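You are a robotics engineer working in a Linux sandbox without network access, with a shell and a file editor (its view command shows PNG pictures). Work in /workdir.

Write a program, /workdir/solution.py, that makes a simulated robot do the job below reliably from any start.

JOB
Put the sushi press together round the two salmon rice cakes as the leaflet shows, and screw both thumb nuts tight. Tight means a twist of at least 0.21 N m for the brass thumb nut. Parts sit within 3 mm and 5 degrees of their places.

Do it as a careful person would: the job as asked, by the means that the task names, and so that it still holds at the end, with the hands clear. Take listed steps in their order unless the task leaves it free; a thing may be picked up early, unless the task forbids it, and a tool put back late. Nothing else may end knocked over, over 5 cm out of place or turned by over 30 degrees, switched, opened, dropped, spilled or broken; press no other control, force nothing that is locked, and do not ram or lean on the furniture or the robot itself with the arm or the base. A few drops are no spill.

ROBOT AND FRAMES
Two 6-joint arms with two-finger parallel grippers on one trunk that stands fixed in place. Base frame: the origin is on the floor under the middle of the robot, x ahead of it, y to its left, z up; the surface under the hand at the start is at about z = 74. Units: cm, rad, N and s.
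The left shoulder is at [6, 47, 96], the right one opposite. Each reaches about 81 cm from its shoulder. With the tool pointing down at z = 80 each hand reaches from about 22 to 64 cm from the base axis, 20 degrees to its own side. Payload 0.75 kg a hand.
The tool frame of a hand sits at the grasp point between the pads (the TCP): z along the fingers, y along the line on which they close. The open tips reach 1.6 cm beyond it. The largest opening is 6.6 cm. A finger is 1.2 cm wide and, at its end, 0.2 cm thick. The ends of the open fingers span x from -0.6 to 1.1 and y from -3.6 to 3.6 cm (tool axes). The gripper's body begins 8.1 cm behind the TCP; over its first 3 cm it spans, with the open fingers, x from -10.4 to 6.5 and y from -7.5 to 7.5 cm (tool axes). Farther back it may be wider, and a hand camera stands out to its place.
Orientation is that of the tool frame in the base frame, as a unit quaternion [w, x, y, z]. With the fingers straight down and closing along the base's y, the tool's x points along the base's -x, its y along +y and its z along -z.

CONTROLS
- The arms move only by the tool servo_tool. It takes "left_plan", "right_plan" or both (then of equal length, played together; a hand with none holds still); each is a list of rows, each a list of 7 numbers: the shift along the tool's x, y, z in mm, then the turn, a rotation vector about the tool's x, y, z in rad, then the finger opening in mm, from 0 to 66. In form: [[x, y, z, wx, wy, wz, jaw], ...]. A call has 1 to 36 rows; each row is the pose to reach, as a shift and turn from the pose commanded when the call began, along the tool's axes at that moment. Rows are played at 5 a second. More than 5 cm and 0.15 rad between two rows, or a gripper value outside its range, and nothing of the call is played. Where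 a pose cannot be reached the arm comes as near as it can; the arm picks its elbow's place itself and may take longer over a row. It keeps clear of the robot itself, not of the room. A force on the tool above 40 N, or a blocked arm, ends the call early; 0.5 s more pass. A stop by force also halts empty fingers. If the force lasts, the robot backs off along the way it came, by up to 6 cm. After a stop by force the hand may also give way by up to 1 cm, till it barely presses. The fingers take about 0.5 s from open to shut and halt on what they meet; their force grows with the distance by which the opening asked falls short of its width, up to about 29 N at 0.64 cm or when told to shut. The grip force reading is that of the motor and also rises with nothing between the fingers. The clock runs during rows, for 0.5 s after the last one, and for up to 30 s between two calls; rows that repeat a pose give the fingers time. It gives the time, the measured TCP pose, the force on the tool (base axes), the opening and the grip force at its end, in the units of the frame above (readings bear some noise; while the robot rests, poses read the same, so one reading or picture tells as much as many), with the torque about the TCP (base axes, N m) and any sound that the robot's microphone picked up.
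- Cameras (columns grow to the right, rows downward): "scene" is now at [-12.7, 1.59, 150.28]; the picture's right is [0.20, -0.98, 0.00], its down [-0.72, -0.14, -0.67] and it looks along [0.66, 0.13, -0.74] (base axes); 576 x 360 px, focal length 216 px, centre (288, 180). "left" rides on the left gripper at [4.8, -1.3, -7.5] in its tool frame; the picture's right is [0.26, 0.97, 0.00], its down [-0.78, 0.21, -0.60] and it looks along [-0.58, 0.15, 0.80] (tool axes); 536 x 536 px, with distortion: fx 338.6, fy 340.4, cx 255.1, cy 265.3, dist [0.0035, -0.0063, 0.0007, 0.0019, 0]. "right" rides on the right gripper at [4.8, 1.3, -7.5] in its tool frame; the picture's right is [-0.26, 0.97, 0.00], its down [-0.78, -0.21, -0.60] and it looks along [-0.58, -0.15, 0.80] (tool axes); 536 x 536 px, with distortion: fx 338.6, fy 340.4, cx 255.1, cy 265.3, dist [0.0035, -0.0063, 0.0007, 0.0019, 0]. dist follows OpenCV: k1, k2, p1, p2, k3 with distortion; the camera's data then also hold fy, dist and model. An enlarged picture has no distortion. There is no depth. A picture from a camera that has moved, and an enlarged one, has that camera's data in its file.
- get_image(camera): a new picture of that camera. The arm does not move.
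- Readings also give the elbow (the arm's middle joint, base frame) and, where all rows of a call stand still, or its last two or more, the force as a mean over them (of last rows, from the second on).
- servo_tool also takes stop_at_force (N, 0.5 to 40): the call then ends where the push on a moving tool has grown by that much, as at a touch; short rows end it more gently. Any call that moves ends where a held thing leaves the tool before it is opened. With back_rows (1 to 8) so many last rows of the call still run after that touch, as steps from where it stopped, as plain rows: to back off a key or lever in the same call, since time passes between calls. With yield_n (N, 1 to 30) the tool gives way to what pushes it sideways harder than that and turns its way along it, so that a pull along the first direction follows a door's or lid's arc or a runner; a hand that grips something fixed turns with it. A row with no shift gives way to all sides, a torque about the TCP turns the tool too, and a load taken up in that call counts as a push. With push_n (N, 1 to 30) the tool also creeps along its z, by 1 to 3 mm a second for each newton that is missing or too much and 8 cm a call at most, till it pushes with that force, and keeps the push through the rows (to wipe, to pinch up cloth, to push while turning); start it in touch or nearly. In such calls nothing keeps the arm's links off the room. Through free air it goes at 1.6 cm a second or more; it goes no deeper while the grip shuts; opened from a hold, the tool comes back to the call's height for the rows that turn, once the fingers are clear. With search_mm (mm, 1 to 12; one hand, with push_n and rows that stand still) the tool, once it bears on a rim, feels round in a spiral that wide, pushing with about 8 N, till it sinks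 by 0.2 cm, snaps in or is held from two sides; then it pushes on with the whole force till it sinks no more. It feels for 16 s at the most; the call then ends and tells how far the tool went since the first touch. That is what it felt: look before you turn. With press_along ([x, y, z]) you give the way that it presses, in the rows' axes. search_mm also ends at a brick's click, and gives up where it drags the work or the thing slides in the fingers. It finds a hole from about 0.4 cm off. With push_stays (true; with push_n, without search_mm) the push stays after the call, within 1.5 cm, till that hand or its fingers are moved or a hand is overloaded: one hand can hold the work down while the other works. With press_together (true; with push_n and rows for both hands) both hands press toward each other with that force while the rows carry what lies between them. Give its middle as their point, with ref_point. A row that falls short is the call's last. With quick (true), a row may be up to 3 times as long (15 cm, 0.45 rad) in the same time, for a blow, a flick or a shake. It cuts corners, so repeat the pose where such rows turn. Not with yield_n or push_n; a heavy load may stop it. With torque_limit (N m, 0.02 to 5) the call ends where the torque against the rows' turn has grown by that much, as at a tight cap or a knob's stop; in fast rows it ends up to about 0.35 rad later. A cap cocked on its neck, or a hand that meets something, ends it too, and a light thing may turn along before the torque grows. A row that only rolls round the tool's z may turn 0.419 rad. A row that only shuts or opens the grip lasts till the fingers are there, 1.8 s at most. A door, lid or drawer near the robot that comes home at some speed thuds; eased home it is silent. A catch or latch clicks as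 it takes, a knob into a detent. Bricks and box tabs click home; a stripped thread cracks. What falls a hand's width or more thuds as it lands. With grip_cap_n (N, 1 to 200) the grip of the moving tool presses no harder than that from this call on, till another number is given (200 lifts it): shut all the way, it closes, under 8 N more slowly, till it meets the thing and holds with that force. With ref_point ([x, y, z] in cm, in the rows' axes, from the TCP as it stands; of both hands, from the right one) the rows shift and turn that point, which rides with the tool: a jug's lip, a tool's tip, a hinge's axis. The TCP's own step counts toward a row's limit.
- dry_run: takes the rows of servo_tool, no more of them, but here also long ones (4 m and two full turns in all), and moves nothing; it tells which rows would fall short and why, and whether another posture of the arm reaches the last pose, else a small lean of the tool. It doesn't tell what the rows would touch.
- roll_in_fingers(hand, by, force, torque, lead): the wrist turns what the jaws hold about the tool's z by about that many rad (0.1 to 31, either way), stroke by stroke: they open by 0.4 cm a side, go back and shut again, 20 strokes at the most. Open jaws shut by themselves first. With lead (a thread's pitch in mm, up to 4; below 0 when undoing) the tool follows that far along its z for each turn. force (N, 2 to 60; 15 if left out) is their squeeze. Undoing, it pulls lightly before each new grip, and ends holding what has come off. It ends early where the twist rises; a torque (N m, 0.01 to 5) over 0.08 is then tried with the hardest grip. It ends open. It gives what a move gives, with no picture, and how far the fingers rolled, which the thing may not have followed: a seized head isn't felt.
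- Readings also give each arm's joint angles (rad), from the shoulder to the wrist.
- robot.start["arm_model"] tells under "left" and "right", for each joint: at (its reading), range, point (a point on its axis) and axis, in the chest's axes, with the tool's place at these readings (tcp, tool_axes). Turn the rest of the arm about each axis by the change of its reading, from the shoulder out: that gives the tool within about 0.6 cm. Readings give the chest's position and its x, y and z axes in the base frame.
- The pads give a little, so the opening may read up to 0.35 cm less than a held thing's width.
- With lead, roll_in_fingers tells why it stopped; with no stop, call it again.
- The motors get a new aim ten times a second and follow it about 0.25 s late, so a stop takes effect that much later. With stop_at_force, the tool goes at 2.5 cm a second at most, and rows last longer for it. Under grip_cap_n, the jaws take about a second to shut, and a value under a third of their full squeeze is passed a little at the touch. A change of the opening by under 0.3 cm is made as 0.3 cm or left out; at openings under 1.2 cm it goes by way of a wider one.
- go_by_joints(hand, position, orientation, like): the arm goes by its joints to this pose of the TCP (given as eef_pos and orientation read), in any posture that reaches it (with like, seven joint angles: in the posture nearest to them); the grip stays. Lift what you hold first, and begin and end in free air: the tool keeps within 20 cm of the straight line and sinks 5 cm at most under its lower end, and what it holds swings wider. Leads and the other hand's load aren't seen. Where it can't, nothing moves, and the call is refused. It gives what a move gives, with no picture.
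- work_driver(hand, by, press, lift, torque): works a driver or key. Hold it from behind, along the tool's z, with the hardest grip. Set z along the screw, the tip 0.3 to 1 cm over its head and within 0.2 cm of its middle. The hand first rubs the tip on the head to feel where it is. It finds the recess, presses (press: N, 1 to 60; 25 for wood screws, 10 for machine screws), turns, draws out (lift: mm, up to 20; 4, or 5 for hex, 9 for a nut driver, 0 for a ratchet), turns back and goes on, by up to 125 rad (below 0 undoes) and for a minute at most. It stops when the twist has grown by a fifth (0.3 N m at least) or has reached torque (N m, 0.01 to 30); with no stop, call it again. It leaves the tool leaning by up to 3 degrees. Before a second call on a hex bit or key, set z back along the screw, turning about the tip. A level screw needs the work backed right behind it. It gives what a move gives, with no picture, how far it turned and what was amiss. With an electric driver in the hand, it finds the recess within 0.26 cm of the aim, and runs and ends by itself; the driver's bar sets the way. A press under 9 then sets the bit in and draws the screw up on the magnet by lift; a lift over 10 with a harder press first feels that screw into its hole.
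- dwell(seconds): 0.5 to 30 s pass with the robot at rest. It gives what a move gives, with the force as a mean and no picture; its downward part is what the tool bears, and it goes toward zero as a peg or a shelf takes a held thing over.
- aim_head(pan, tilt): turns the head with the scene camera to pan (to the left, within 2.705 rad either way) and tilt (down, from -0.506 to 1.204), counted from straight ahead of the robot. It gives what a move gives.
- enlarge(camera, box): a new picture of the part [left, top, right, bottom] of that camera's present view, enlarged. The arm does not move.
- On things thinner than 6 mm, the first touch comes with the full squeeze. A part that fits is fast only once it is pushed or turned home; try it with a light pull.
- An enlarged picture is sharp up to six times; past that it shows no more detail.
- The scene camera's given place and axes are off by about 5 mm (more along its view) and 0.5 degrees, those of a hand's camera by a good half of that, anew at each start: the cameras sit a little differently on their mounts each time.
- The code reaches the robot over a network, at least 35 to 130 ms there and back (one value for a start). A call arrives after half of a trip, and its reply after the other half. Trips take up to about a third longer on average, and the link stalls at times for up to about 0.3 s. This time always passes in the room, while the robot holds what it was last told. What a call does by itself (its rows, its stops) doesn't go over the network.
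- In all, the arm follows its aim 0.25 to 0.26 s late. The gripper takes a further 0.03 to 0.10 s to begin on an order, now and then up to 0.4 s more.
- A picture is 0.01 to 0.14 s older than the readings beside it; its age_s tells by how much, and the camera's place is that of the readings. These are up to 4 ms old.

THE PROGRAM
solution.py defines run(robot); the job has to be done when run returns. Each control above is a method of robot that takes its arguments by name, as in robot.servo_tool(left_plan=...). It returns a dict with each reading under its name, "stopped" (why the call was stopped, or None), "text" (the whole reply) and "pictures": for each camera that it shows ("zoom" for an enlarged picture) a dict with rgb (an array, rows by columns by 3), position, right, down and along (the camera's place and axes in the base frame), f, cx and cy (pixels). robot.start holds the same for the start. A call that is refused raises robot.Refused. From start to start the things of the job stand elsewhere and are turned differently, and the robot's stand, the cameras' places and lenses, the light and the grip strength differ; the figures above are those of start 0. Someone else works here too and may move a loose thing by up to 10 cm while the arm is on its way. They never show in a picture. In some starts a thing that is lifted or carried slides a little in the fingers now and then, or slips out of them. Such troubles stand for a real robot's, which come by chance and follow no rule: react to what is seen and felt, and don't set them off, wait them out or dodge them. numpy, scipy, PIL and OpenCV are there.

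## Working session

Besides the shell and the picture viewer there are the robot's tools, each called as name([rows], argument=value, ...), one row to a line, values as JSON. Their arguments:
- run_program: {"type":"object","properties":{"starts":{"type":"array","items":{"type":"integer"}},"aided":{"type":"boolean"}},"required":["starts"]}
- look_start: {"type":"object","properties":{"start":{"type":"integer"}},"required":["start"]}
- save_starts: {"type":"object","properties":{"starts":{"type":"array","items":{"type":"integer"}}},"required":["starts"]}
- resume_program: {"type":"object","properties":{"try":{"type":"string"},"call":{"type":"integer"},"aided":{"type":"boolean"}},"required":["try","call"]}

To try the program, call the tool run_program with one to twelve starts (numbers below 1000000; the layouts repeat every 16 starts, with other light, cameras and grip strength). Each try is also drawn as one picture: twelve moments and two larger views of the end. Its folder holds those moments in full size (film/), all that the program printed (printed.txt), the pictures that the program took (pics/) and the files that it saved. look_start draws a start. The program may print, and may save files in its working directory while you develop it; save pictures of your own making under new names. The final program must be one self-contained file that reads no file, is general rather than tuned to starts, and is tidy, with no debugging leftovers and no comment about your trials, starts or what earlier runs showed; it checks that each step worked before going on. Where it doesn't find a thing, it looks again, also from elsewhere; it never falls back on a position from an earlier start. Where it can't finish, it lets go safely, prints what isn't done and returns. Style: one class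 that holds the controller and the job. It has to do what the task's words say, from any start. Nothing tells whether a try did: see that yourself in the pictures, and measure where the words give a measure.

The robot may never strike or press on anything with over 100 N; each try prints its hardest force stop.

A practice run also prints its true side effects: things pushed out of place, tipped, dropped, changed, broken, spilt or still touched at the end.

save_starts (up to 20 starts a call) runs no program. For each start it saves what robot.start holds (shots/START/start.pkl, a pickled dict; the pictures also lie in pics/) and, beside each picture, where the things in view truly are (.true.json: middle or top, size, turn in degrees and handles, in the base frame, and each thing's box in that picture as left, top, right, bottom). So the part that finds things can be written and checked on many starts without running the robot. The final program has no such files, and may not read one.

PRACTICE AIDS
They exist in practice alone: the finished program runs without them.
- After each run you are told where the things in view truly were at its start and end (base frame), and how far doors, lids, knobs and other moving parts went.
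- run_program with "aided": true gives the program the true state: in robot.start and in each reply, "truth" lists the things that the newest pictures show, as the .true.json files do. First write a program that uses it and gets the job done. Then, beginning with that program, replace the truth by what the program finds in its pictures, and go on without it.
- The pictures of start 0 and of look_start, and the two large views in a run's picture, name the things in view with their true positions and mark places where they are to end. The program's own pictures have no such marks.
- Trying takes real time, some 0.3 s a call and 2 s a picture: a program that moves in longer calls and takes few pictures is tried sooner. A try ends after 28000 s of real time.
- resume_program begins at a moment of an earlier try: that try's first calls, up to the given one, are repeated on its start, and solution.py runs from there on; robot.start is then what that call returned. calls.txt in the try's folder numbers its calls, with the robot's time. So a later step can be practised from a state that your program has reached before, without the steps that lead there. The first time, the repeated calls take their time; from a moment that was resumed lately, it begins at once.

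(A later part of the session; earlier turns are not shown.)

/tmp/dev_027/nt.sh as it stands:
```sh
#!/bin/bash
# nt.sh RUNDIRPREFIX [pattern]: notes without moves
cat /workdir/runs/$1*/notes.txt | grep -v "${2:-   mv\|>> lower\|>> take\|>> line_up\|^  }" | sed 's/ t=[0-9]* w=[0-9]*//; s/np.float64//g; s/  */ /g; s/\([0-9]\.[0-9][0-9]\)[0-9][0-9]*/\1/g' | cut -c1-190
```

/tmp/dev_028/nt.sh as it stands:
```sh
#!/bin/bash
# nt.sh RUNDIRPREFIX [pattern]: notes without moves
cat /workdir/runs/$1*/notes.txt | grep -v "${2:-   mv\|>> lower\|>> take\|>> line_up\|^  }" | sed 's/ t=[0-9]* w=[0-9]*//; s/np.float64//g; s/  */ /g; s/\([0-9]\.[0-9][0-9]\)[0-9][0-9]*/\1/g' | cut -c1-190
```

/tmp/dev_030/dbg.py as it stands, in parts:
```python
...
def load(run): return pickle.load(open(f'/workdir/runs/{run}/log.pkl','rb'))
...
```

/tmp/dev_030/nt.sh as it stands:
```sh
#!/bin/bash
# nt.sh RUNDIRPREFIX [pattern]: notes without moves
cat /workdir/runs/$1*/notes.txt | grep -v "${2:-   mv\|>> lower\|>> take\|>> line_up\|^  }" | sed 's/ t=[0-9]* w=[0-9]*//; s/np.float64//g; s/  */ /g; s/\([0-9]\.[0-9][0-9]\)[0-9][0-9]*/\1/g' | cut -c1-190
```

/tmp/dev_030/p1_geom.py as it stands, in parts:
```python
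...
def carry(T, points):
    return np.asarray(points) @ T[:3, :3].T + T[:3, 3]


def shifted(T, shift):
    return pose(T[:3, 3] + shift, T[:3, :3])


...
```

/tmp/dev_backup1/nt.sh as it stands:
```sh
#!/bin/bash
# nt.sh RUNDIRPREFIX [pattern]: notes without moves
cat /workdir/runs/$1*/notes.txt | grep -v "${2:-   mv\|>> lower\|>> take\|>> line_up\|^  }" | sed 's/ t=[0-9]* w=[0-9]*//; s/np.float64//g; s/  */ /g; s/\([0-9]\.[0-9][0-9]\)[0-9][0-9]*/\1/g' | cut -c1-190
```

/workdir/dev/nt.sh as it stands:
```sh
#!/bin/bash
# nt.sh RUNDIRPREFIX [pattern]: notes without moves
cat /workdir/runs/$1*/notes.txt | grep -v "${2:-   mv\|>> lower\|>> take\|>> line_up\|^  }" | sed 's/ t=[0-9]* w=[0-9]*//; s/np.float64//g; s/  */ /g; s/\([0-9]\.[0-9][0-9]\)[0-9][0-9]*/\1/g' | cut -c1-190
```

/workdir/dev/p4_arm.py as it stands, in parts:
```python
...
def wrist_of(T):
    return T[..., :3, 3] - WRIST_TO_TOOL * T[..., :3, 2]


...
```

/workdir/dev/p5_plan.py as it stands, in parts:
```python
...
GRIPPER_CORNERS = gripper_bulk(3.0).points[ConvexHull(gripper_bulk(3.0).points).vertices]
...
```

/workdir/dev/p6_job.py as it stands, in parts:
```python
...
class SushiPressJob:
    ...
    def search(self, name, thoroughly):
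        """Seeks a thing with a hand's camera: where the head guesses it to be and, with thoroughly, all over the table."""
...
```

```bash
cd /workdir; cat > /tmp/a.py <<'E'
from p6_job import *
import pickle,re
np.set_printoptions(linewidth=200,precision=1,suppress=True)
out=pickle.load(open('runs/032_start0/dry.pkl','rb'))
k=0
for y,z,tilt,heading,Ts,t in out:
    if 'short' in t:
        k+=1
        if k<3: print(t[:900])
        m=re.search(r'rows? (\d+)',t); i=int(m.group(1))-1
        print(y,z,tilt,heading,'first',i,'of',len(Ts),'tcp',Ts[i][:3,3],'wrist',wrist_of(Ts[i]),'body' if 'body' in t else re.sub(r'.*\(','',t)[:80])
print(k,len(out),out[0][-1][:300])
E
dev/py /tmp/a.py | cut -c1-900
```

```text
left hand would fall short: row 8, 9, 10, 11, 12, 13 (row 8: the arm would meet the robot's body; short by 1.0 cm and 0.0 rad; no clear posture reaches the last pose from here)
-12 75 0.3 -0.9 first 7 of 13 tcp [ 25.  -12.   76.3] wrist [21.3 -7.4 95.4] body
left hand would fall short: row 17, 18, 19, 20, 21, 22, 23, 24 (row 17: the arm would meet the robot's body; short by 1.2 cm and 0.0 rad; no clear posture reaches the last pose from here)
-12 75 0.6 -0.9 first 16 of 24 tcp [ 26.8 -11.7  76.2] wrist [19.7 -2.8 92.7] body
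-12 75 0.9 -0.9 first 7 of 17 tcp [ 28.5 -11.4  76.1] wrist [18.8  0.9 88.5] body
-12 80 0.3 -0.9 first 10 of 14 tcp [ 23.  -12.   81.3] wrist [ 19.3  -7.4 100.4] body
-12 80 0.6 0 first 1 of 4 tcp [ 21.6 -12.   81.2] wrist [ 10.3 -12.   97.7] body
-12 80 0.6 -0.9 first 20 of 26 tcp [ 24.8 -11.7  81.2] wrist [17.7 -2.8 97.7] body
-12 80 -0.6 3.14 first 0 of 5 tcp [ 23.  -12.   80.8] wrist [ 11.7 -12.   97.3] 1 is at the shoulder); short by 30.1 cm and 1.396 rad; no clear posture reaches 
-12 80 0.9 -0.9 first 12 of 19 tcp [ 25.5 -11.4  81.1] wrist [15.8  0.9 93.5] body
-12 88 -0.9 3.14 first 0 of 7 tcp [ 24.8 -12.   88.5] wrist [  9.1 -12.  100.9] 1 is at the shoulder); short by 30.2 cm and 1.449 rad; another posture of the ar
-12 88 -1.2 3.14 first 0 of 7 tcp [ 27.7 -12.   88.1] wrist [  9.1 -12.   95.4] 1 is at the shoulder); short by 31.8 cm and 1.536 rad; no clear posture reaches 
0 75 0 0 first 19 of 22 tcp [22.4  0.  76.2] wrist [22.4  0.  96.2] body
0 75 0 -0.9 first 18 of 22 tcp [23.2 -0.3 76.2] wrist [23.2 -0.3 96.2] body
0 75 0 0.9 first 19 of 23 tcp [23.2  0.3 76.2] wrist [23.2  0.3 96.2] body
0 75 0 3.14 first 0 of 23 tcp [41.6  0.  76.2] wrist [41.6  0.  96.2] 1 is at the shoulder); short by 16.6 cm and 0.873 rad; no clear posture reaches 
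0 75 0.3 0 first 20 of 27 tcp [26.   0.  76.3] wrist [20.1  0.  95.4] body
0 75 0.3 -0.9 first 21 of 27 tcp [25.   0.  76.3] wrist [21.3  4.6 95.4] body
0 75 0.3 0.9 first 13 of 19 tcp [25.  -0.  76.3] wrist [21.3 -4.6 95.4] body
0 75 -0.3 3.14 first 0 of 27 tcp [45.3  0.  76.1] wrist [39.4  0.  95.2] 1 is at the shoulder); short by 18.1 cm and 0.925 rad; no clear posture reaches 
0 75 0.6 0 first 19 of 27 tcp [26.6  0.  76.2] wrist [15.3  0.  92.7] body
0 75 0.6 -0.9 first 7 of 14 tcp [25.8  0.3 76.2] wrist [18.7  9.2 92.7] body
0 75 0.6 0.9 first 0 of 9 tcp [27.8 -0.3 76.2] wrist [20.7 -9.2 92.7] body
0 75 -0.6 3.14 first 0 of 27 tcp [45.   0.  75.8] wrist [33.7  0.  92.3] 1 is at the shoulder); short by 21.2 cm and 1.082 rad; no clear posture reaches 
0 75 0.9 0 first 13 of 27 tcp [32.3  0.  76.1] wrist [16.6  0.  88.5] body
0 75 -0.9 3.14 first 0 of 27 tcp [44.8  0.  75.5] wrist [29.1  0.  87.9] row 1: the arm can't take that pose from this posture; short by 26.1 cm and 1.34
0 75 1.2 0 first 7 of 27 tcp [38.   0.  75.8] wrist [19.3  0.  83. ] body
0 75 -1.2 3.14 first 0 of 27 tcp [44.7  0.  75.1] wrist [26.1  0.  82.4] 1 is at the shoulder); short by 24.3 cm and 1.257 rad; no clear posture reaches 
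0 80 0 -0.9 first 19 of 22 tcp [22.2 -0.3 81.2] wrist [ 22.2  -0.3 101.2] body
0 80 0 0.9 first 19 of 22 tcp [22.2  0.3 81.2] wrist [ 22.2   0.3 101.2] body
0 80 0 3.14 first 0 of 23 tcp [41.6  0.  81.2] wrist [ 41.6   0.  101.2] 1 is at the shoulder); short by 16.1 cm and 0.873 rad; another posture of the ar
0 80 0.3 0 first 26 of 27 tcp [20.   0.  81.3] wrist [ 14.1   0.  100.4] body
0 80 0.3 -0.9 first 23 of 27 tcp [23.   0.  81.3] wrist [ 19.3   4.6 100.4] body
0 80 0.3 0.9 first 15 of 19 tcp [23.  -0.  81.3] wrist [ 19.3  -4.6 100.4] body
0 80 -0.3 3.14 first 0 of 27 tcp [45.3  0.  81.1] wrist [ 39.4   0.  100.2] 1 is at the shoulder); short by 17.3 cm and 0.925 rad; no clear posture reaches 
0 80 0.6 0 first 24 of 27 tcp [21.6  0.  81.2] wrist [10.3  0.  97.7] body
0 80 0.6 -0.9 first 21 of 27 tcp [24.8  0.3 81.2] wrist [17.7  9.2 97.7] body
0 80 0.6 0.9 first 7 of 13 tcp [24.8 -0.3 81.2] wrist [17.7 -9.2 97.7] body
0 80 -0.6 3.14 first 0 of 27 tcp [45.   0.  80.8] wrist [33.7  0.  97.3] 1 is at the shoulder); short by 19.8 cm and 1.047 rad; no clear posture reaches 
0 80 0.9 0 first 18 of 27 tcp [27.3  0.  81.1] wrist [11.6  0.  93.5] body
0 80 -0.9 3.14 first 0 of 27 tcp [44.8  0.  80.5] wrist [29.1  0.  92.9] row 1: the arm can't take that pose from this posture; short by 24.0 cm and 1.27
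0 80 1.2 0 first 11 of 27 tcp [34.   0.  80.8] wrist [15.3  0.  88. ] body
0 80 -1.2 3.14 first 0 of 27 tcp [44.7  0.  80.1] wrist [26.1  0.  87.4] 1 is at the shoulder); short by 23.4 cm and 1.239 rad; no clear posture reaches 
0 88 0 3.14 first 0 of 21 tcp [39.6  0.  89.2] wrist [ 39.6   0.  109.2] 1 is at the shoulder); short by 15.7 cm and 0.908 rad; another posture of the ar
0 88 -0.3 3.14 first 0 of 27 tcp [45.3  0.  89.1] wrist [ 39.4   0.  108.2] 1 is at the shoulder); short by 16.3 cm and 0.908 rad; another posture of the ar
0 88 -0.6 3.14 first 0 of 27 tcp [45.   0.  88.8] wrist [ 33.7   0.  105.3] 1 is at the shoulder); short by 18.1 cm and 0.995 rad; another posture of the ar
0 88 -0.9 3.14 first 0 of 27 tcp [44.8  0.  88.5] wrist [ 29.1   0.  100.9] 1 is at the shoulder); short by 20.7 cm and 1.152 rad; another posture of the ar
0 88 -1.2 3.14 first 0 of 27 tcp [44.7  0.  88.1] wrist [26.1  0.  95.4] 1 is at the shoulder); short by 22.2 cm and 1.239 rad; no clear posture reaches 
15 75 0 0 first 24 of 27 tcp [22.4 15.  76.2] wrist [22.4 15.  96.2] body
15 75 0 -0.9 first 23 of 27 tcp [23.2 14.7 76.2] wrist [23.2 14.7 96.2] body
15 75 0 0.9 first 23 of 27 tcp [23.2 15.3 76.2] wrist [23.2 15.3 96.2] body
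15 75 0 3.14 first 0 of 27 tcp [45.6 15.  76.2] wrist [45.6 15.  96.2] 1 is at the shoulder); short by 10.2 cm and 0.663 rad; no clear posture reaches 
15 75 0.3 0 first 20 of 27 tcp [26.  15.  76.3] wrist [20.1 15.  95.4] body
15 75 0.3 -0.9 first 21 of 27 tcp [25.  15.  76.3] wrist [21.3 19.6 95.4] body
15 75 0.3 0.9 first 21 of 27 tcp [25.  15.  76.3] wrist [21.3 10.4 95.4] body
15 75 -0.3 3.14 first 0 of 27 tcp [45.3 15.  76.1] wrist [39.4 15.  95.2] 1 is at the shoulder); short by 11.7 cm and 0.75 rad; no clear posture reaches t
15 75 0.6 0 first 19 of 27 tcp [26.6 15.  76.2] wrist [15.3 15.  92.7] body
15 75 0.6 0.9 first 19 of 26 tcp [26.8 14.7 76.2] wrist [19.7  5.8 92.7] body
15 75 -0.6 3.14 first 0 of 27 tcp [45.  15.  75.8] wrist [33.7 15.  92.3] 1 is at the shoulder); short by 14.5 cm and 0.925 rad; no clear posture reaches 
15 75 0.9 0.9 first 17 of 20 tcp [28.5 14.4 76.1] wrist [18.8  2.1 88.5] body
15 75 -0.9 3.14 first 0 of 27 tcp [44.8 15.  75.5] wrist [29.1 15.  87.9] 1 is at the shoulder); short by 15.7 cm and 0.995 rad; no clear posture reaches 
15 75 1.2 0.9 first 9 of 13 tcp [31.4 14.2 75.8] wrist [19.8 -0.4 83. ] body
15 75 -1.2 3.14 first 0 of 27 tcp [44.7 15.  75.1] wrist [26.1 15.  82.4] 1 is at the shoulder); short by 15.6 cm and 0.977 rad; no clear posture reaches 
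15 80 0 -0.9 first 24 of 27 tcp [22.2 14.7 81.2] wrist [ 22.2  14.7 101.2] body
15 80 0 0.9 first 24 of 27 tcp [22.2 15.3 81.2] wrist [ 22.2  15.3 101.2] body
15 80 0 3.14 first 0 of 27 tcp [45.6 15.  81.2] wrist [ 45.6  15.  101.2] 1 is at the shoulder); short by 9.7 cm and 0.663 rad; another posture of the arm
15 80 0.3 -0.9 first 23 of 27 tcp [23.  15.  81.3] wrist [ 19.3  19.6 100.4] body
15 80 0.3 0.9 first 23 of 27 tcp [23.  15.  81.3] wrist [ 19.3  10.4 100.4] body
15 80 -0.3 3.14 first 0 of 27 tcp [45.3 15.  81.1] wrist [ 39.4  15.  100.2] 1 is at the shoulder); short by 11.1 cm and 0.75 rad; no clear posture reaches t
15 80 0.6 0 first 24 of 27 tcp [21.6 15.  81.2] wrist [10.3 15.  97.7] body
15 80 0.6 -0.9 first 3 of 4 tcp [19.8 15.3 81.2] wrist [12.7 24.2 97.7] 1 is at the shoulder); short by 10.9 cm and 0.0 rad; no clear posture reaches th
15 80 0.6 0.9 first 21 of 27 tcp [24.8 14.7 81.2] wrist [17.7  5.8 97.7] body
15 80 -0.6 3.14 first 0 of 27 tcp [45.  15.  80.8] wrist [33.7 15.  97.3] 1 is at the shoulder); short by 13.0 cm and 0.873 rad; no clear posture reaches 
15 80 0.9 0 first 18 of 27 tcp [27.3 15.  81.1] wrist [11.6 15.  93.5] body
15 80 0.9 0.9 first 20 of 24 tcp [25.5 14.4 81.1] wrist [15.8  2.1 93.5] body
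15 80 -0.9 3.14 first 0 of 27 tcp [44.8 15.  80.5] wrist [29.1 15.  92.9] 1 is at the shoulder); short by 14.9 cm and 0.995 rad; no clear posture reaches 
15 80 1.2 0.9 first 17 of 21 tcp [28.4 14.2 80.8] wrist [16.8 -0.4 88. ] body
15 80 -1.2 3.14 first 0 of 27 tcp [44.7 15.  80.1] wrist [26.1 15.  87.4] 1 is at the shoulder); short by 14.6 cm and 0.977 rad; no clear posture reaches 
15 88 0 3.14 first 0 of 27 tcp [45.6 15.  89.2] wrist [ 45.6  15.  109.2] 1 is at the shoulder); short by 9.3 cm and 0.663 rad; another posture of the arm
15 88 -0.3 3.14 first 0 of 27 tcp [45.3 15.  89.1] wrist [ 39.4  15.  108.2] 1 is at the shoulder); short by 10.1 cm and 0.733 rad; another posture of the ar
15 88 -0.6 3.14 first 0 of 27 tcp [45.  15.  88.8] wrist [ 33.7  15.  105.3] 1 is at the shoulder); short by 11.5 cm and 0.838 rad; another posture of the ar
15 88 -0.9 3.14 first 0 of 27 tcp [44.8 15.  88.5] wrist [ 29.1  15.  100.9] 1 is at the shoulder); short by 13.2 cm and 0.942 rad; another posture of the ar
15 88 -1.2 3.14 first 0 of 27 tcp [44.7 15.  88.1] wrist [26.1 15.  95.4] 1 is at the shoulder); short by 13.5 cm and 0.96 rad; no clear posture reaches t
30 75 0 0 first 24 of 27 tcp [22.4 30.  76.2] wrist [22.4 30.  96.2] body
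30 75 0 -0.9 first 23 of 27 tcp [23.2 29.7 76.2] wrist [23.2 29.7 96.2] body
30 75 0 0.9 first 23 of 27 tcp [23.2 30.3 76.2] wrist [23.2 30.3 96.2] body
30 75 0 3.14 first 0 of 15 tcp [33.6 30.  76.2] wrist [33.6 30.  96.2] 1 is at the shoulder); short by 5.9 cm and 0.541 rad; no clear posture reaches t
30 75 0.3 0 first 20 of 27 tcp [26.  30.  76.3] wrist [20.1 30.  95.4] body
30 75 0.3 0.9 first 21 of 27 tcp [25.  30.  76.3] wrist [21.3 25.4 95.4] body
30 75 -0.3 3.14 first 0 of 27 tcp [45.3 30.  76.1] wrist [39.4 30.  95.2] 1 is at the shoulder); short by 6.2 cm and 0.506 rad; no clear posture reaches t
30 75 -0.6 3.14 first 0 of 27 tcp [45.  30.  75.8] wrist [33.7 30.  92.3] row 1: the arm can't take that pose from this posture; short by 9.1 cm and 0.733
30 75 -0.9 3.14 first 0 of 7 tcp [27.8 30.  75.5] wrist [12.1 30.  87.9] body
30 75 -1.2 3.14 first 0 of 10 tcp [30.7 30.  75.1] wrist [12.1 30.  82.4] body
30 80 0 -0.9 first 24 of 27 tcp [22.2 29.7 81.2] wrist [ 22.2  29.7 101.2] body
30 80 0 0.9 first 24 of 27 tcp [22.2 30.3 81.2] wrist [ 22.2  30.3 101.2] body
30 80 0 3.14 first 0 of 15 tcp [33.6 30.  81.2] wrist [ 33.6  30.  101.2] 1 is at the shoulder); short by 5.3 cm and 0.541 rad; another posture of the arm
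30 80 0.3 0 first 26 of 27 tcp [20.  30.  81.3] wrist [ 14.1  30.  100.4] body
30 80 0.3 -0.9 first 23 of 25 tcp [23.  30.  81.3] wrist [ 19.3  34.6 100.4] body
30 80 0.3 0.9 first 23 of 27 tcp [23.  30.  81.3] wrist [ 19.3  25.4 100.4] body
30 80 -0.3 3.14 first 0 of 27 tcp [45.3 30.  81.1] wrist [ 39.4  30.  100.2] 1 is at the shoulder); short by 5.6 cm and 0.489 rad; no clear posture reaches t
30 80 0.6 0 first 24 of 27 tcp [21.6 30.  81.2] wrist [10.3 30.  97.7] body
30 80 0.6 0.9 first 21 of 24 tcp [24.8 29.7 81.2] wrist [17.7 20.8 97.7] body
30 80 -0.6 3.14 first 0 of 27 tcp [45.  30.  80.8] wrist [33.7 30.  97.3] 1 is at the shoulder); short by 6.8 cm and 0.593 rad; no clear posture reaches t
30 80 -0.9 3.14 first 0 of 11 tcp [31.8 30.  80.5] wrist [16.1 30.  92.9] 1 is at the shoulder); short by 8.1 cm and 0.803 rad; no clear posture reaches t
30 80 -1.2 3.14 first 0 of 10 tcp [30.7 30.  80.1] wrist [12.1 30.  87.4] body
30 88 0 3.14 first 0 of 15 tcp [33.6 30.  89.2] wrist [ 33.6  30.  109.2] 1 is at the shoulder); short by 4.6 cm and 0.541 rad; another posture of the arm
30 88 -0.3 3.14 first 0 of 27 tcp [45.3 30.  89.1] wrist [ 39.4  30.  108.2] 1 is at the shoulder); short by 4.9 cm and 0.489 rad; another posture of the arm
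30 88 -0.6 3.14 first 0 of 27 tcp [45.  30.  88.8] wrist [ 33.7  30.  105.3] 1 is at the shoulder); short by 5.5 cm and 0.541 rad; another posture of the arm
30 88 -0.9 3.14 first 0 of 24 tcp [44.8 30.  88.5] wrist [ 29.1  30.  100.9] 1 is at the shoulder); short by 6.2 cm and 0.611 rad; another posture of the arm
30 88 -1.2 3.14 first 0 of 14 tcp [34.7 30.  88.1] wrist [16.1 30.  95.4] 1 is at the shoulder); short by 6.4 cm and 0.716 rad; no clear posture reaches t
108 164 left hand would fall short: row 8, 9, 10, 11, 12, 13 (row 8: the arm would meet the robot's body; short by 1.0 cm and 0.0 rad; no clear posture reaches the last pose from here)
```

```bash
cd /workdir; cat > /tmp/a.py <<'E'
from p6_job import *
import pickle,re
out=pickle.load(open('runs/032_start0/dry.pkl','rb'))
bad,good=[],[]
for y,z,tilt,heading,Ts,t in out:
    if heading==3.14: continue
    i=int(re.search(r'rows? (\d+)',t).group(1))-1 if 'short' in t else len(Ts)+1
    if 'short' in t and 'body' in t.split(';')[0]: bad.append(shifted(Ts[i],X))
    good+=Ts[:max(0,i-1)]
pts=GRIPPER_CORNERS; print(len(pts),len(bad),len(good))
def least_x(T,Z0):
    p=carry(T,pts); return np.min(p[:,0]+100*(p[:,2]>Z0))
for Z0 in (86,88,90,92,94,96):
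    b=np.array([least_x(T,Z0) for T in bad]); g=np.array([least_x(T,Z0) for T in good])
    print(Z0,np.sort(b)[-6:].round(1),[(X0,int((b>X0).sum()),int((g<X0).sum())) for X0 in (16,17,18)])
E
dev/py /tmp/a.py | cut -c1-300
```

```text
24 59 2218
86 [22.4 22.4 22.4 22.4 22.4 22.4] [(16, 50, 41), (17, 34, 52), (18, 16, 80)]
88 [21.4 21.4 21.4 21.4 21.4 21.4] [(16, 33, 62), (17, 11, 91), (18, 6, 144)]
90 [16.8 17.3 17.6 17.7 17.7 17.7] [(16, 27, 123), (17, 5, 168), (18, 0, 237)]
92 [16.8 17.3 17.6 17.7 17.7 17.7] [(16, 27, 201), (17, 5, 255), (18, 0, 333)]
94 [16.8 16.9 17.3 17.7 17.7 17.7] [(16, 21, 251), (17, 4, 312), (18, 0, 390)]
96 [16.8 16.9 17.3 17.7 17.7 17.7] [(16, 21, 315), (17, 4, 386), (18, 0, 474)]
```

```bash
cd /workdir; grep -B6 -A6 "TROUBLE the left hand cannot" runs/031_start33/notes.txt | cut -c1-210; grep "TEXT.*out of reach" runs/031*/notes.txt | cut -c1-220; dev/nt.sh 031_start37 | awk '/DROP block/{p=1} p' | grep -v "look\|grip\|free_hand" | head -12 | cut -c1-200
```

```text
[1241 t=1789 w=1342]    mv l 1 want [-0.01  0.23 -0.3 ] err [-0.13  0.09 -0.3 ] [-0.   0.1  0.3] F [ 6. -6. -4.]
[1242 t=1790 w=1342]    mv l 1 want [ 0.13 -0.09  0.2 ] err [0.04 0.09 0.  ] [ 0.1 -0.1 -0. ] F [ 3. -3. -3.]
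[1243 t=1791 w=1343] grip left 2.7
[1244 t=1793 w=1343] grip left 2.7
[1246 t=1793 w=1346] look l hand [ 0.02 -0.01 -0.02] [ 0.1  0.  -0.1] part [-0.02  0.15  0.02] [ 4.6  0.  -0. ] 0.76 37 obs [-0.   -0.01  0.  ] [ 0.  0. -0.] 
[1247 t=1794 w=1346]    mv l 3 want [0.  0.  1.5] err [-0.06  0.08 -0.37] [-0.  -0.2  0.1] F [ 6. -6. -4.]
[1247 t=1794 w=1348] TROUBLE the left hand cannot reach ['fill', 'put_down', 'set_down', 'travel', 'move', 'follow', 'commands_for']
[1247 t=1794 w=1348] >> free_hand right
[1248 t=1796 w=1348] >> free_hand left
[1249 t=1798 w=1349] grip left 2.7
[1250 t=1800 w=1350]    mv l 6 want [0. 0. 5.] err [-0.14  0.15 -0.5 ] [0.4 0.5 0.2] F [ 0. -1. -4.]
[1251 t=1806 w=1358]    mv l 21 want [ 1.18  1.45 -3.41] err [-0.03  0.21  0.02] [ 0.  -0.1  0.1] F [ 2. -1.  0.]
[1253 t=1806 w=1360] look l hand [ 0.01 -0.1   0.04] [0.1 0.  0.1] part [-0.01 -0.05 -0.07] [-0.2 -1.8 -0.9] 0.77 53 obs [0. 0. 0.] [ 0. -0. -0.] 
runs/031_start33/notes.txt:[1295 t=1865 w=1401] TEXT servo_tool left hand out of reach, approached as far as the arm can: row 11 (row 11: the arm would meet the robot's body; short by 1.5 cm and 0.017 rad) | left joints 
runs/031_start34/notes.txt:[287 t=582 w=4686] TEXT servo_tool left hand out of reach, approached as far as the arm can: row 2 (row 2: the arm would meet the robot's body; short by 1.0 cm and 0.0 rad) | left joints allow 
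runs/031_start34/notes.txt:[347 t=674 w=4764] TEXT servo_tool right hand out of reach, approached as far as the arm can: row 1 (row 1: the arm would meet the robot's body; short by 0.7 cm and 0.0 rad) | right joints allo
runs/031_start40/notes.txt:[971 t=1389 w=1275] TEXT servo_tool right hand out of reach, approached as far as the arm can: row 11 (row 11: the arm would meet the robot's body; short by 1.8 cm and 0.0 rad) | right joints a
[697] DROP block [31.82 3.97 83.03]
[699] LANDED [([31.9, 4.0, 81.4], -89.0, 0), ([31.8, -2.5, 81.4], -89.0, 0)]
[699] TROUBLE practice drop of block ['fill', 'fit_part']
[709] scan 12 ca0.00 lo0.65 [('leaflet', [(0.25, 0), (0.23, 0), (0.22, 0), (0.2, 0)])]
[709] >> search cake True
[714] search cake 0.0 [0. 0. 0.] 0.0 [('cake', []), ('cake', [(0.0, 0)]), ('cake', []), ('cake', []), ('cake', [(0.0, 0)]), ('cake', [(0.0, 120), (0.0, 118), (0.0, 119), (0.0, 119)])]
[719] search cake 0.0 [0. 0. 0.] 0.0 [('cake', []), ('cake', [(0.0, 0)]), ('cake', [])]
[724] search cake 0.0 [0. 0. 0.] 0.0 [('cake', []), ('cake', [(0.0, 0)]), ('cake', [])]
[729] search cake 0.06 [83.03 1.1 76.81] 89.72 [('cake', [(0.0, 90)]), ('cake', [(0.0, 0)]), ('cake', [(0.06, 90)])]
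[734] search cake 0.0 [0. 0. 0.] 0.0 [('cake', []), ('cake', [(0.0, 0)]), ('cake', [])]
[739] search cake 0.0 [0. 0. 0.] 0.0 [('cake', []), ('cake', [(0.0, 0)]), ('cake', [])]
[739] search failed []
```

```bash
cd /workdir; wc -l dev/p*.py; ls dev
```

```text
   323 dev/p1_geom.py
   328 dev/p2_see.py
   150 dev/p3_find.py
   134 dev/p4_arm.py
   290 dev/p5_plan.py
   738 dev/p6_job.py
  1963 total
D.pkl
__pycache__
build.py
colfit.py
colours.pkl
dbg.py
devjob.py
dim2.py
dimfit.py
ed.py
lib0.py
mont.py
nt.sh
old
p1_geom.py
p2_see.py
p3_find.py
p4_arm.py
p5_plan.py
p6_job.py
py
rep.sh
res.sh
t_acc.py
t_col.py
t_fallen.py
t_final.py
t_find.py
t_lag.py
t_map.py
t_plan.py
t_sim.py
t_state.py
t_sup.py
t_tip.py
x_an.py
x_c2.py
x_c3.py
x_c4.py
x_c5.py
x_cake.py
x_nut.py
x_step.py
x_truth.py
```

```bash
cd /workdir/dev; cat p1_geom.py
```

```text
"""Assembles the sushi press with two arms.

Every part has a small 3-D model. The head camera finds the parts, and the hand cameras refine their
poses by fitting the models' edges to the pictures. One hand carries a part while the other watches it,
so that each part is lined up by what is seen and not by the joint readings. Units: cm, rad, N.
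"""
from functools import lru_cache
from itertools import combinations, product
from types import SimpleNamespace as Record

import cv2
import numpy as np
from scipy.spatial import ConvexHull
from scipy.spatial.transform import Rotation

# ---------------------------------------------------------------- poses

TABLE_Z = 74.0
TABLE_FRONT = 22.5
X, Y, Z = np.eye(3)


def turn(rotvec):
    return cv2.Rodrigues(np.asarray(rotvec, float))[0]


def rotvec_of(R):
    return Rotation.from_matrix(R[:3, :3]).as_rotvec()


def pose(p=(0, 0, 0), R=None):
    T = np.eye(4)
    T[:3, 3] = p
    if R is not None:
        T[:3, :3] = R
    return T


def flat_pose(x, y, yaw, z=TABLE_Z):
    return pose((x, y, z), turn(Z * yaw))


def inverse(T):
    return pose(-T[:3, :3].T @ T[:3, 3], T[:3, :3].T)


def carry(T, points):
    return np.asarray(points) @ T[:3, :3].T + T[:3, 3]


def shifted(T, shift):
    return pose(T[:3, 3] + shift, T[:3, :3])


def nudged(T, step, pivot=None):
    """T turned about pivot (else its origin) by step[3:] and shifted by step[:3], in world axes."""
    R, pivot = turn(step[3:]), T[:3, 3] if pivot is None else pivot
    return pose(pivot + R @ (T[:3, 3] - pivot) + step[:3], R @ T[:3, :3])


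def difference(A, B):
    """The step that nudged() needs to bring B to A."""
    return np.r_[A[:3, 3] - B[:3, 3], rotvec_of(A[:3, :3] @ B[:3, :3].T)]


def line_of_poses(waypoints, step, swing=0.1):
    """Poses along straight lines between the waypoints, the first one left out."""
    poses = []
    for A, B in zip(waypoints, waypoints[1:]):
        whole = difference(B, A)
        count = int(np.ceil(max(length(whole[:3]) / step, length(whole[3:]) / swing) - 1e-6))
        poses += [nudged(A, whole * (i + 1) / count) for i in range(count)]
    return poses or [waypoints[-1]]


def yaw_of(T):
    return np.arctan2(T[1, 0], T[0, 0])


def tilt_of(T):
    return np.arccos(np.clip(T[2, 2], -1, 1))


def wrap(angle, period=2 * np.pi):
    return (angle + period / 2) % period - period / 2


def unit(v):
    v = np.asarray(v, float)
    return v / np.maximum(np.linalg.norm(v, axis=-1, keepdims=True), 1e-9)


def length(v):
    return float(np.linalg.norm(v))


# ---------------------------------------------------------------- models

GREY, PINE, CHERRY, LEAF, SALMON, BLUE, BRASS, BLACK, PAPER, STEEL, RICE = range(11)
CORNER, MARK, BARREL = range(3)
MOST_PLANES = 14

BASE_TOP, GROOVE_Y, GROOVE_FLOOR, LEAF_X = 2.35, 3.2, 1.75, 3.2
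POST_X, POST_RADIUS, POST_SHOULDER, STUD_TOP = 11.21, 0.85, 9.2, 12.6
SLOT_X, BOARD_THICKNESS, LONG_HEIGHT, SHORT_HEIGHT = 6.41, 1.21, 4.79, 4.18
CAKE_SIDE, CAKE_HEIGHT, KNOB_RADIUS, BAR_WIDTH, BAR_HEIGHT = 4.72, 3.2, 1.29, 3.0, 1.58
NUT_RADIUS, NUT_HEIGHT, NUT_SEAT, THREAD_LENGTH, THREAD_PITCH = 1.46, 1.6, 10.93, 0.77, 0.125
TIP_X, TIP_Z, FULL_OPENING = 0.39, 1.49, 6.6


def edge_rows(a, b, n1, n2, material, kind=CORNER, radius=0.0, beyond=-1):
    """Points along the edge a-b, with the two faces' normals (for a mark: the face's, and the way out)."""
    a, b = np.asarray(a, float), np.asarray(b, float)
    count = max(1, round(length(b - a) / 0.2))
    shares = (np.arange(count) + 0.5) / count
    rest = np.r_[unit(b - a), n1, n2, radius, kind, material, beyond, length(b - a) / count]
    return np.c_[a + shares[:, None] * (b - a), np.tile(rest, (count, 1))]


def sides(outline):
    """Start, end and outward normal of each side of an anticlockwise outline."""
    a = np.asarray(outline, float)
    b = np.roll(a, -1, axis=0)
    return a, b, unit(b - a)[:, ::-1] * [1, -1]


def oblong(x0, x1, y0, y1):
    return [(x0, y0), (x1, y0), (x1, y1), (x0, y1)]


def ring(x, radius, count):
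    angles = np.arange(count) * 2 * np.pi / count
    return np.c_[x + radius * np.cos(angles), radius * np.sin(angles)]


def hull(corners, material):
    """A convex solid: its planes, and its edges as two corners with the normals of the faces that meet there."""
    corners = np.asarray(corners, float)
    planes = np.unique(ConvexHull(corners).equations.round(6) + 0.0, axis=0) * [1, 1, 1, -1]
    touch = np.abs(corners @ planes[:, :3].T - planes[:, 3]) < 1e-3
    edges = [(corners[i], corners[j], *planes[touch[i] & touch[j], :3][:2])
             for i, j in combinations(range(len(corners)), 2) if np.sum(touch[i] & touch[j]) > 1]
    return Record(corners=corners, planes=planes, edges=edges, material=material)


def prism(outline, low, high, material, axes=(X, Y, Z)):
    flat = np.asarray(outline, float) @ axes[:2]
    return hull(np.r_[flat + low * axes[2], flat + high * axes[2]], material)


def prism_edges(outline, low, high, material, radius=0.0, axes=(X, Y, Z), upright=True):
    a, b, normals = (part @ axes[:2] for part in sides(outline))
    rows = []
    for i in range(len(a)):
        for level, cap in ((low, -axes[2]), (high, axes[2])):
            rows.append(edge_rows(a[i] + level * axes[2], b[i] + level * axes[2], cap, normals[i], material, radius=radius))
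        if upright and normals[i - 1] @ (b[i] - a[i]) < 0:
            rows.append(edge_rows(a[i] + low * axes[2], a[i] + high * axes[2], normals[i - 1], normals[i], material,
                                  radius=radius))
    return rows


def mark_edges(outline, level, material, beyond, face=Z):
    """The outline of a patch or a hole on a level face. A hole has the material of what lies beyond it."""
    return [edge_rows((*a, level), (*b, level), face, (*normal, 0), material, MARK, beyond=beyond)
            for a, b, normal in zip(*sides(outline))]


def barrel_edges(x, radius, low, high, material):
    return [edge_rows((x, 0, start), (x, 0, end), X, Y, material, BARREL, radius)
            for start, end in ((low, high), (high, low))]


def model(solids, edges=(), symmetry=np.pi):
    """Solids for hiding and touching, and edges for matching with pictures."""
    rows = np.concatenate([np.zeros((0, 17)), *edges])
    skin = np.concatenate([np.linspace(a, b, 2 + int(length(b - a) / 0.7)) for s in solids for a, b, *_ in s.edges]
                          + [[s.corners.mean(axis=0)] for s in solids])
    low, high = skin.min(axis=0), skin.max(axis=0)
    return Record(solids=solids, planes=np.array([np.resize(s.planes, (MOST_PLANES, 4)) for s in solids]),
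                  materials=np.array([s.material for s in solids]), skin=np.unique(skin.round(2), axis=0),
                  low=low, high=high, middle=(low + high) / 2, reach=length(high - low) / 2, symmetry=symmetry,
                  point=rows[:, 0:3], tangent=rows[:, 3:6], n1=rows[:, 6:9], n2=rows[:, 9:12], radius=rows[:, 12],
                  kind=rows[:, 13].astype(int), material=rows[:, 14].astype(int), beyond=rows[:, 15].astype(int),
                  span=rows[:, 16])


def base_model():
    plate = oblong(-13.5, 13.5, -6, 6)
    solids, edges = [prism(plate, 0, BASE_TOP, CHERRY)], prism_edges(plate, 0.05, BASE_TOP - 0.08, CHERRY, 0.03)
    for side in (-1, 1):
        post, leaf = side * POST_X, oblong(side * LEAF_X - 2.4, side * LEAF_X + 2.4, -2.42, 2.42)
        solids += [prism(leaf, BASE_TOP - 0.2, BASE_TOP + 0.005, LEAF),
                   prism(ring(post, POST_RADIUS, 8), BASE_TOP, POST_SHOULDER, STEEL),
                   prism(ring(post, 0.38, 8), POST_SHOULDER, STUD_TOP, STEEL)]
        edges += mark_edges(leaf, BASE_TOP, LEAF, CHERRY)
        edges += mark_edges(oblong(-9, 9, side * GROOVE_Y - 0.78, side * GROOVE_Y + 0.78), BASE_TOP, CHERRY, CHERRY)
        edges += barrel_edges(post, POST_RADIUS, BASE_TOP + 1, POST_SHOULDER, STEEL)
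        edges += barrel_edges(post, 0.37, POST_SHOULDER + 0.3, STUD_TOP - 0.2, STEEL)
        edges += prism_edges(ring(post, POST_RADIUS, 16), 0, POST_SHOULDER, STEEL, upright=False)[1::2]
        edges += prism_edges(ring(post, 0.31, 12), 0, STUD_TOP, STEEL, upright=False)[1::2]
    return model(solids, edges)


def board_model(half, height, slots, depth, slots_up):
    axes, slot, chamfer, thick = (X, Z, Y), 0.655, 0.16, BOARD_THICKNESS / 2
    outline, ends = [(-half, 0), (half, 0), (half, height)], [half]
    for x in sorted(slots, reverse=True):
        outline += [(x + slot + chamfer, height), (x + slot, height - chamfer), (x + slot, height - depth),
                    (x - slot, height - depth), (x - slot, height - chamfer), (x - slot - chamfer, height)]
        ends += [x + slot, x - slot]
    outline.append((-half, height))
    ends.append(-half)
    pieces = [oblong(-half, half, 0, height - depth)]
    pieces += [oblong(ends[i + 1], ends[i], 0, height) for i in range(0, len(ends), 2)]
    if not slots_up:
        outline, *pieces = ([(x, height - z) for x, z in reversed(shape)] for shape in [outline, *pieces])
    return model([prism(piece, -thick, thick, PINE, axes) for piece in pieces],
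                 prism_edges(outline, -thick, thick, PINE, 0.04, axes))


def bar_model():
    plank = oblong(-13, 13, -BAR_WIDTH / 2, BAR_WIDTH / 2)
    edges = prism_edges(plank, 0, BAR_HEIGHT, CHERRY, 0.03)
    for x, (level, face) in product((-POST_X, POST_X), ((0, -Z), (BAR_HEIGHT, Z))):
        edges += mark_edges(ring(x, 0.48, 16), level, CHERRY, CHERRY, face)
    return model([prism(plank, 0, BAR_HEIGHT, CHERRY)], edges)


def block_model():
    square, plate, top = oblong(-2.5, 2.5, -2.5, 2.5), 1.19, 3.5
    return model([prism(square, 0, plate, PINE), prism(ring(0, KNOB_RADIUS, 12), plate, top, CHERRY)],
                 prism_edges(square, 0, plate, PINE, 0.04) + barrel_edges(0, KNOB_RADIUS, plate, top - 0.1, CHERRY)
                 + prism_edges(ring(0, KNOB_RADIUS, 32), plate, top, CHERRY, 0.03, upright=False), np.pi / 2)


def cake_model(size=(CAKE_SIDE, CAKE_SIDE)):
    salmon, rice = (oblong(-x, x, -y, y) for x, y in (np.array(size) / 2, np.minimum(np.add(size, 0.14), CAKE_SIDE) / 2))
    level, grains = CAKE_HEIGHT - 0.49, prism_edges(rice, 0.2, CAKE_HEIGHT - 0.8, RICE, 0.1)
    return model([prism(rice, 0, level, RICE), prism(salmon, level, CAKE_HEIGHT, SALMON)],
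                 prism_edges(salmon, level, CAKE_HEIGHT, SALMON, 0.15) + grains[0::3] + grains[2::3], np.pi / 2)


def nut_model():
    boss, neck = 0.37, 0.85
    return model([prism(ring(0, NUT_RADIUS, 12), boss, NUT_HEIGHT, BRASS), prism(ring(0, neck, 8), 0, boss, BRASS)],
                 prism_edges(ring(0, NUT_RADIUS, 36), boss, NUT_HEIGHT, BRASS, upright=False)
                 + prism_edges(ring(0, neck, 20), 0, boss, BRASS, upright=False)[::2]
                 + barrel_edges(0, NUT_RADIUS, boss, NUT_HEIGHT, BRASS) + barrel_edges(0, neck, 0, boss, BRASS)
                 + mark_edges(ring(0, 0.4, 16), NUT_HEIGHT, BRASS, BRASS) + mark_edges(ring(0, 0.4, 16), 0, BRASS, BRASS, -Z), 0.0)


def finger_model(side):
    """A wedge in the tool's frame, with the inside of its tip at y = 0."""
    def section(back):
        return [(x, side * y, TIP_Z - back) for x in (TIP_X - 0.495 - 0.36 * back, TIP_X + 0.495 + 0.188 * back)
                for y in (0.1 * back, 0.176 + 0.484 * back)]

    root = [(x, side * y, TIP_Z - 9) for x in (-3, 3) for y in (0.9, 2.7)]
    return model([hull(section(0) + section(4.8), BLACK), hull(section(4.8) + root, BLACK)],
                 [edge_rows(*edge, BLACK) for edge in hull(section(0) + section(2.5), BLACK).edges
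                  if max(edge[0][2], edge[1][2]) > 0])


def palm_model():
    boxes = [(-2.6, 2.6, -7.5, 7.5, -11.3, -7.8), (-3.6, 3.2, -3.2, 3.2, -22, -10), (-11, -3, -2.3, 2.3, -14.7, -9.3),
             (2, 6.6, -2.2, 2.2, -10, -7.6)]
    return model([prism(oblong(*box[:4]), *box[4:], BLACK) for box in boxes])


def plain_model(outline, low, high, material, radius=0.0, axes=(X, Y, Z)):
    return model([prism(outline, low, high, material, axes)], prism_edges(outline, low, high, material, radius, axes))


MODELS = {
    "base": base_model(), "bar": bar_model(), "block": block_model(), "cake": cake_model(), "nut": nut_model(),
    "long board": board_model(8.78, LONG_HEIGHT, (-SLOT_X, 0, SLOT_X), 2.18, True),
    "short board": board_model(5.37, SHORT_HEIGHT, (-GROOVE_Y, GROOVE_Y), 2.12, False),
    "platter": plain_model(oblong(-8.25, 8.25, -3.9, 3.9), 0, 0.8, BLUE, 0.15),
    "leaflet": plain_model([(-9.65, 0), (9.65, 0), (0, 26.5)], -21, 21, PAPER, axes=(Y, Z, X)),
    "finger+": finger_model(1), "finger-": finger_model(-1), "palm": palm_model(),
}


def new_thing(name, T):
    return Record(name=name, model=MODELS[name], T=T, seat=None, tight=False, support=0.0, seen=0, merit=0.0)


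def middle_of(thing):
    return carry(thing.T, thing.model.middle)


def gripper_things(T, opening):
    return [new_thing(name, T @ pose(Y * side * opening / 2))
            for name, side in (("finger+", 1), ("finger-", -1), ("palm", 0))]


def bulk(things):
    """The things as one obstacle: points on their edges, and the planes of their solids."""
    planes = []
    for thing in things:
        normals = thing.model.planes[..., :3] @ thing.T[:3, :3].T
        planes.append(np.dstack([normals, thing.model.planes[..., 3] + normals @ thing.T[:3, 3]]))
    corners = [carry(thing.T, solid.corners) for thing in things for solid in thing.model.solids]
    return Record(points=np.concatenate([carry(thing.T, thing.model.skin) for thing in things]),
                  planes=np.concatenate(planes), low=np.array([c.min(axis=0) for c in corners]),
                  high=np.array([c.max(axis=0) for c in corners]))


def gap_to_points(body, points, far):
    gap = far
    points = points[np.all((points > body.low.min(axis=0) - far) & (points < body.high.max(axis=0) + far), axis=1)]
    if len(points):
        for i in np.flatnonzero(np.all((body.low < points.max(axis=0) + far) & (body.high > points.min(axis=0) - far), axis=1)):
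            gap = min(gap, np.min(np.max(body.planes[i, :, :3] @ points.T - body.planes[i, :, 3:], axis=0)))
    return gap


def gap_between(mover, T, fixed, far=3.0, table=True):
    """The least distance, up to far, from a bulk at pose T to a fixed bulk and the table."""
    points = carry(T, mover.points)
    gap = min(gap_to_points(fixed, points, far), gap_to_points(mover, carry(inverse(T), fixed.points), far))
    return min(gap, points[:, 2].min() - TABLE_Z) if table else gap
```

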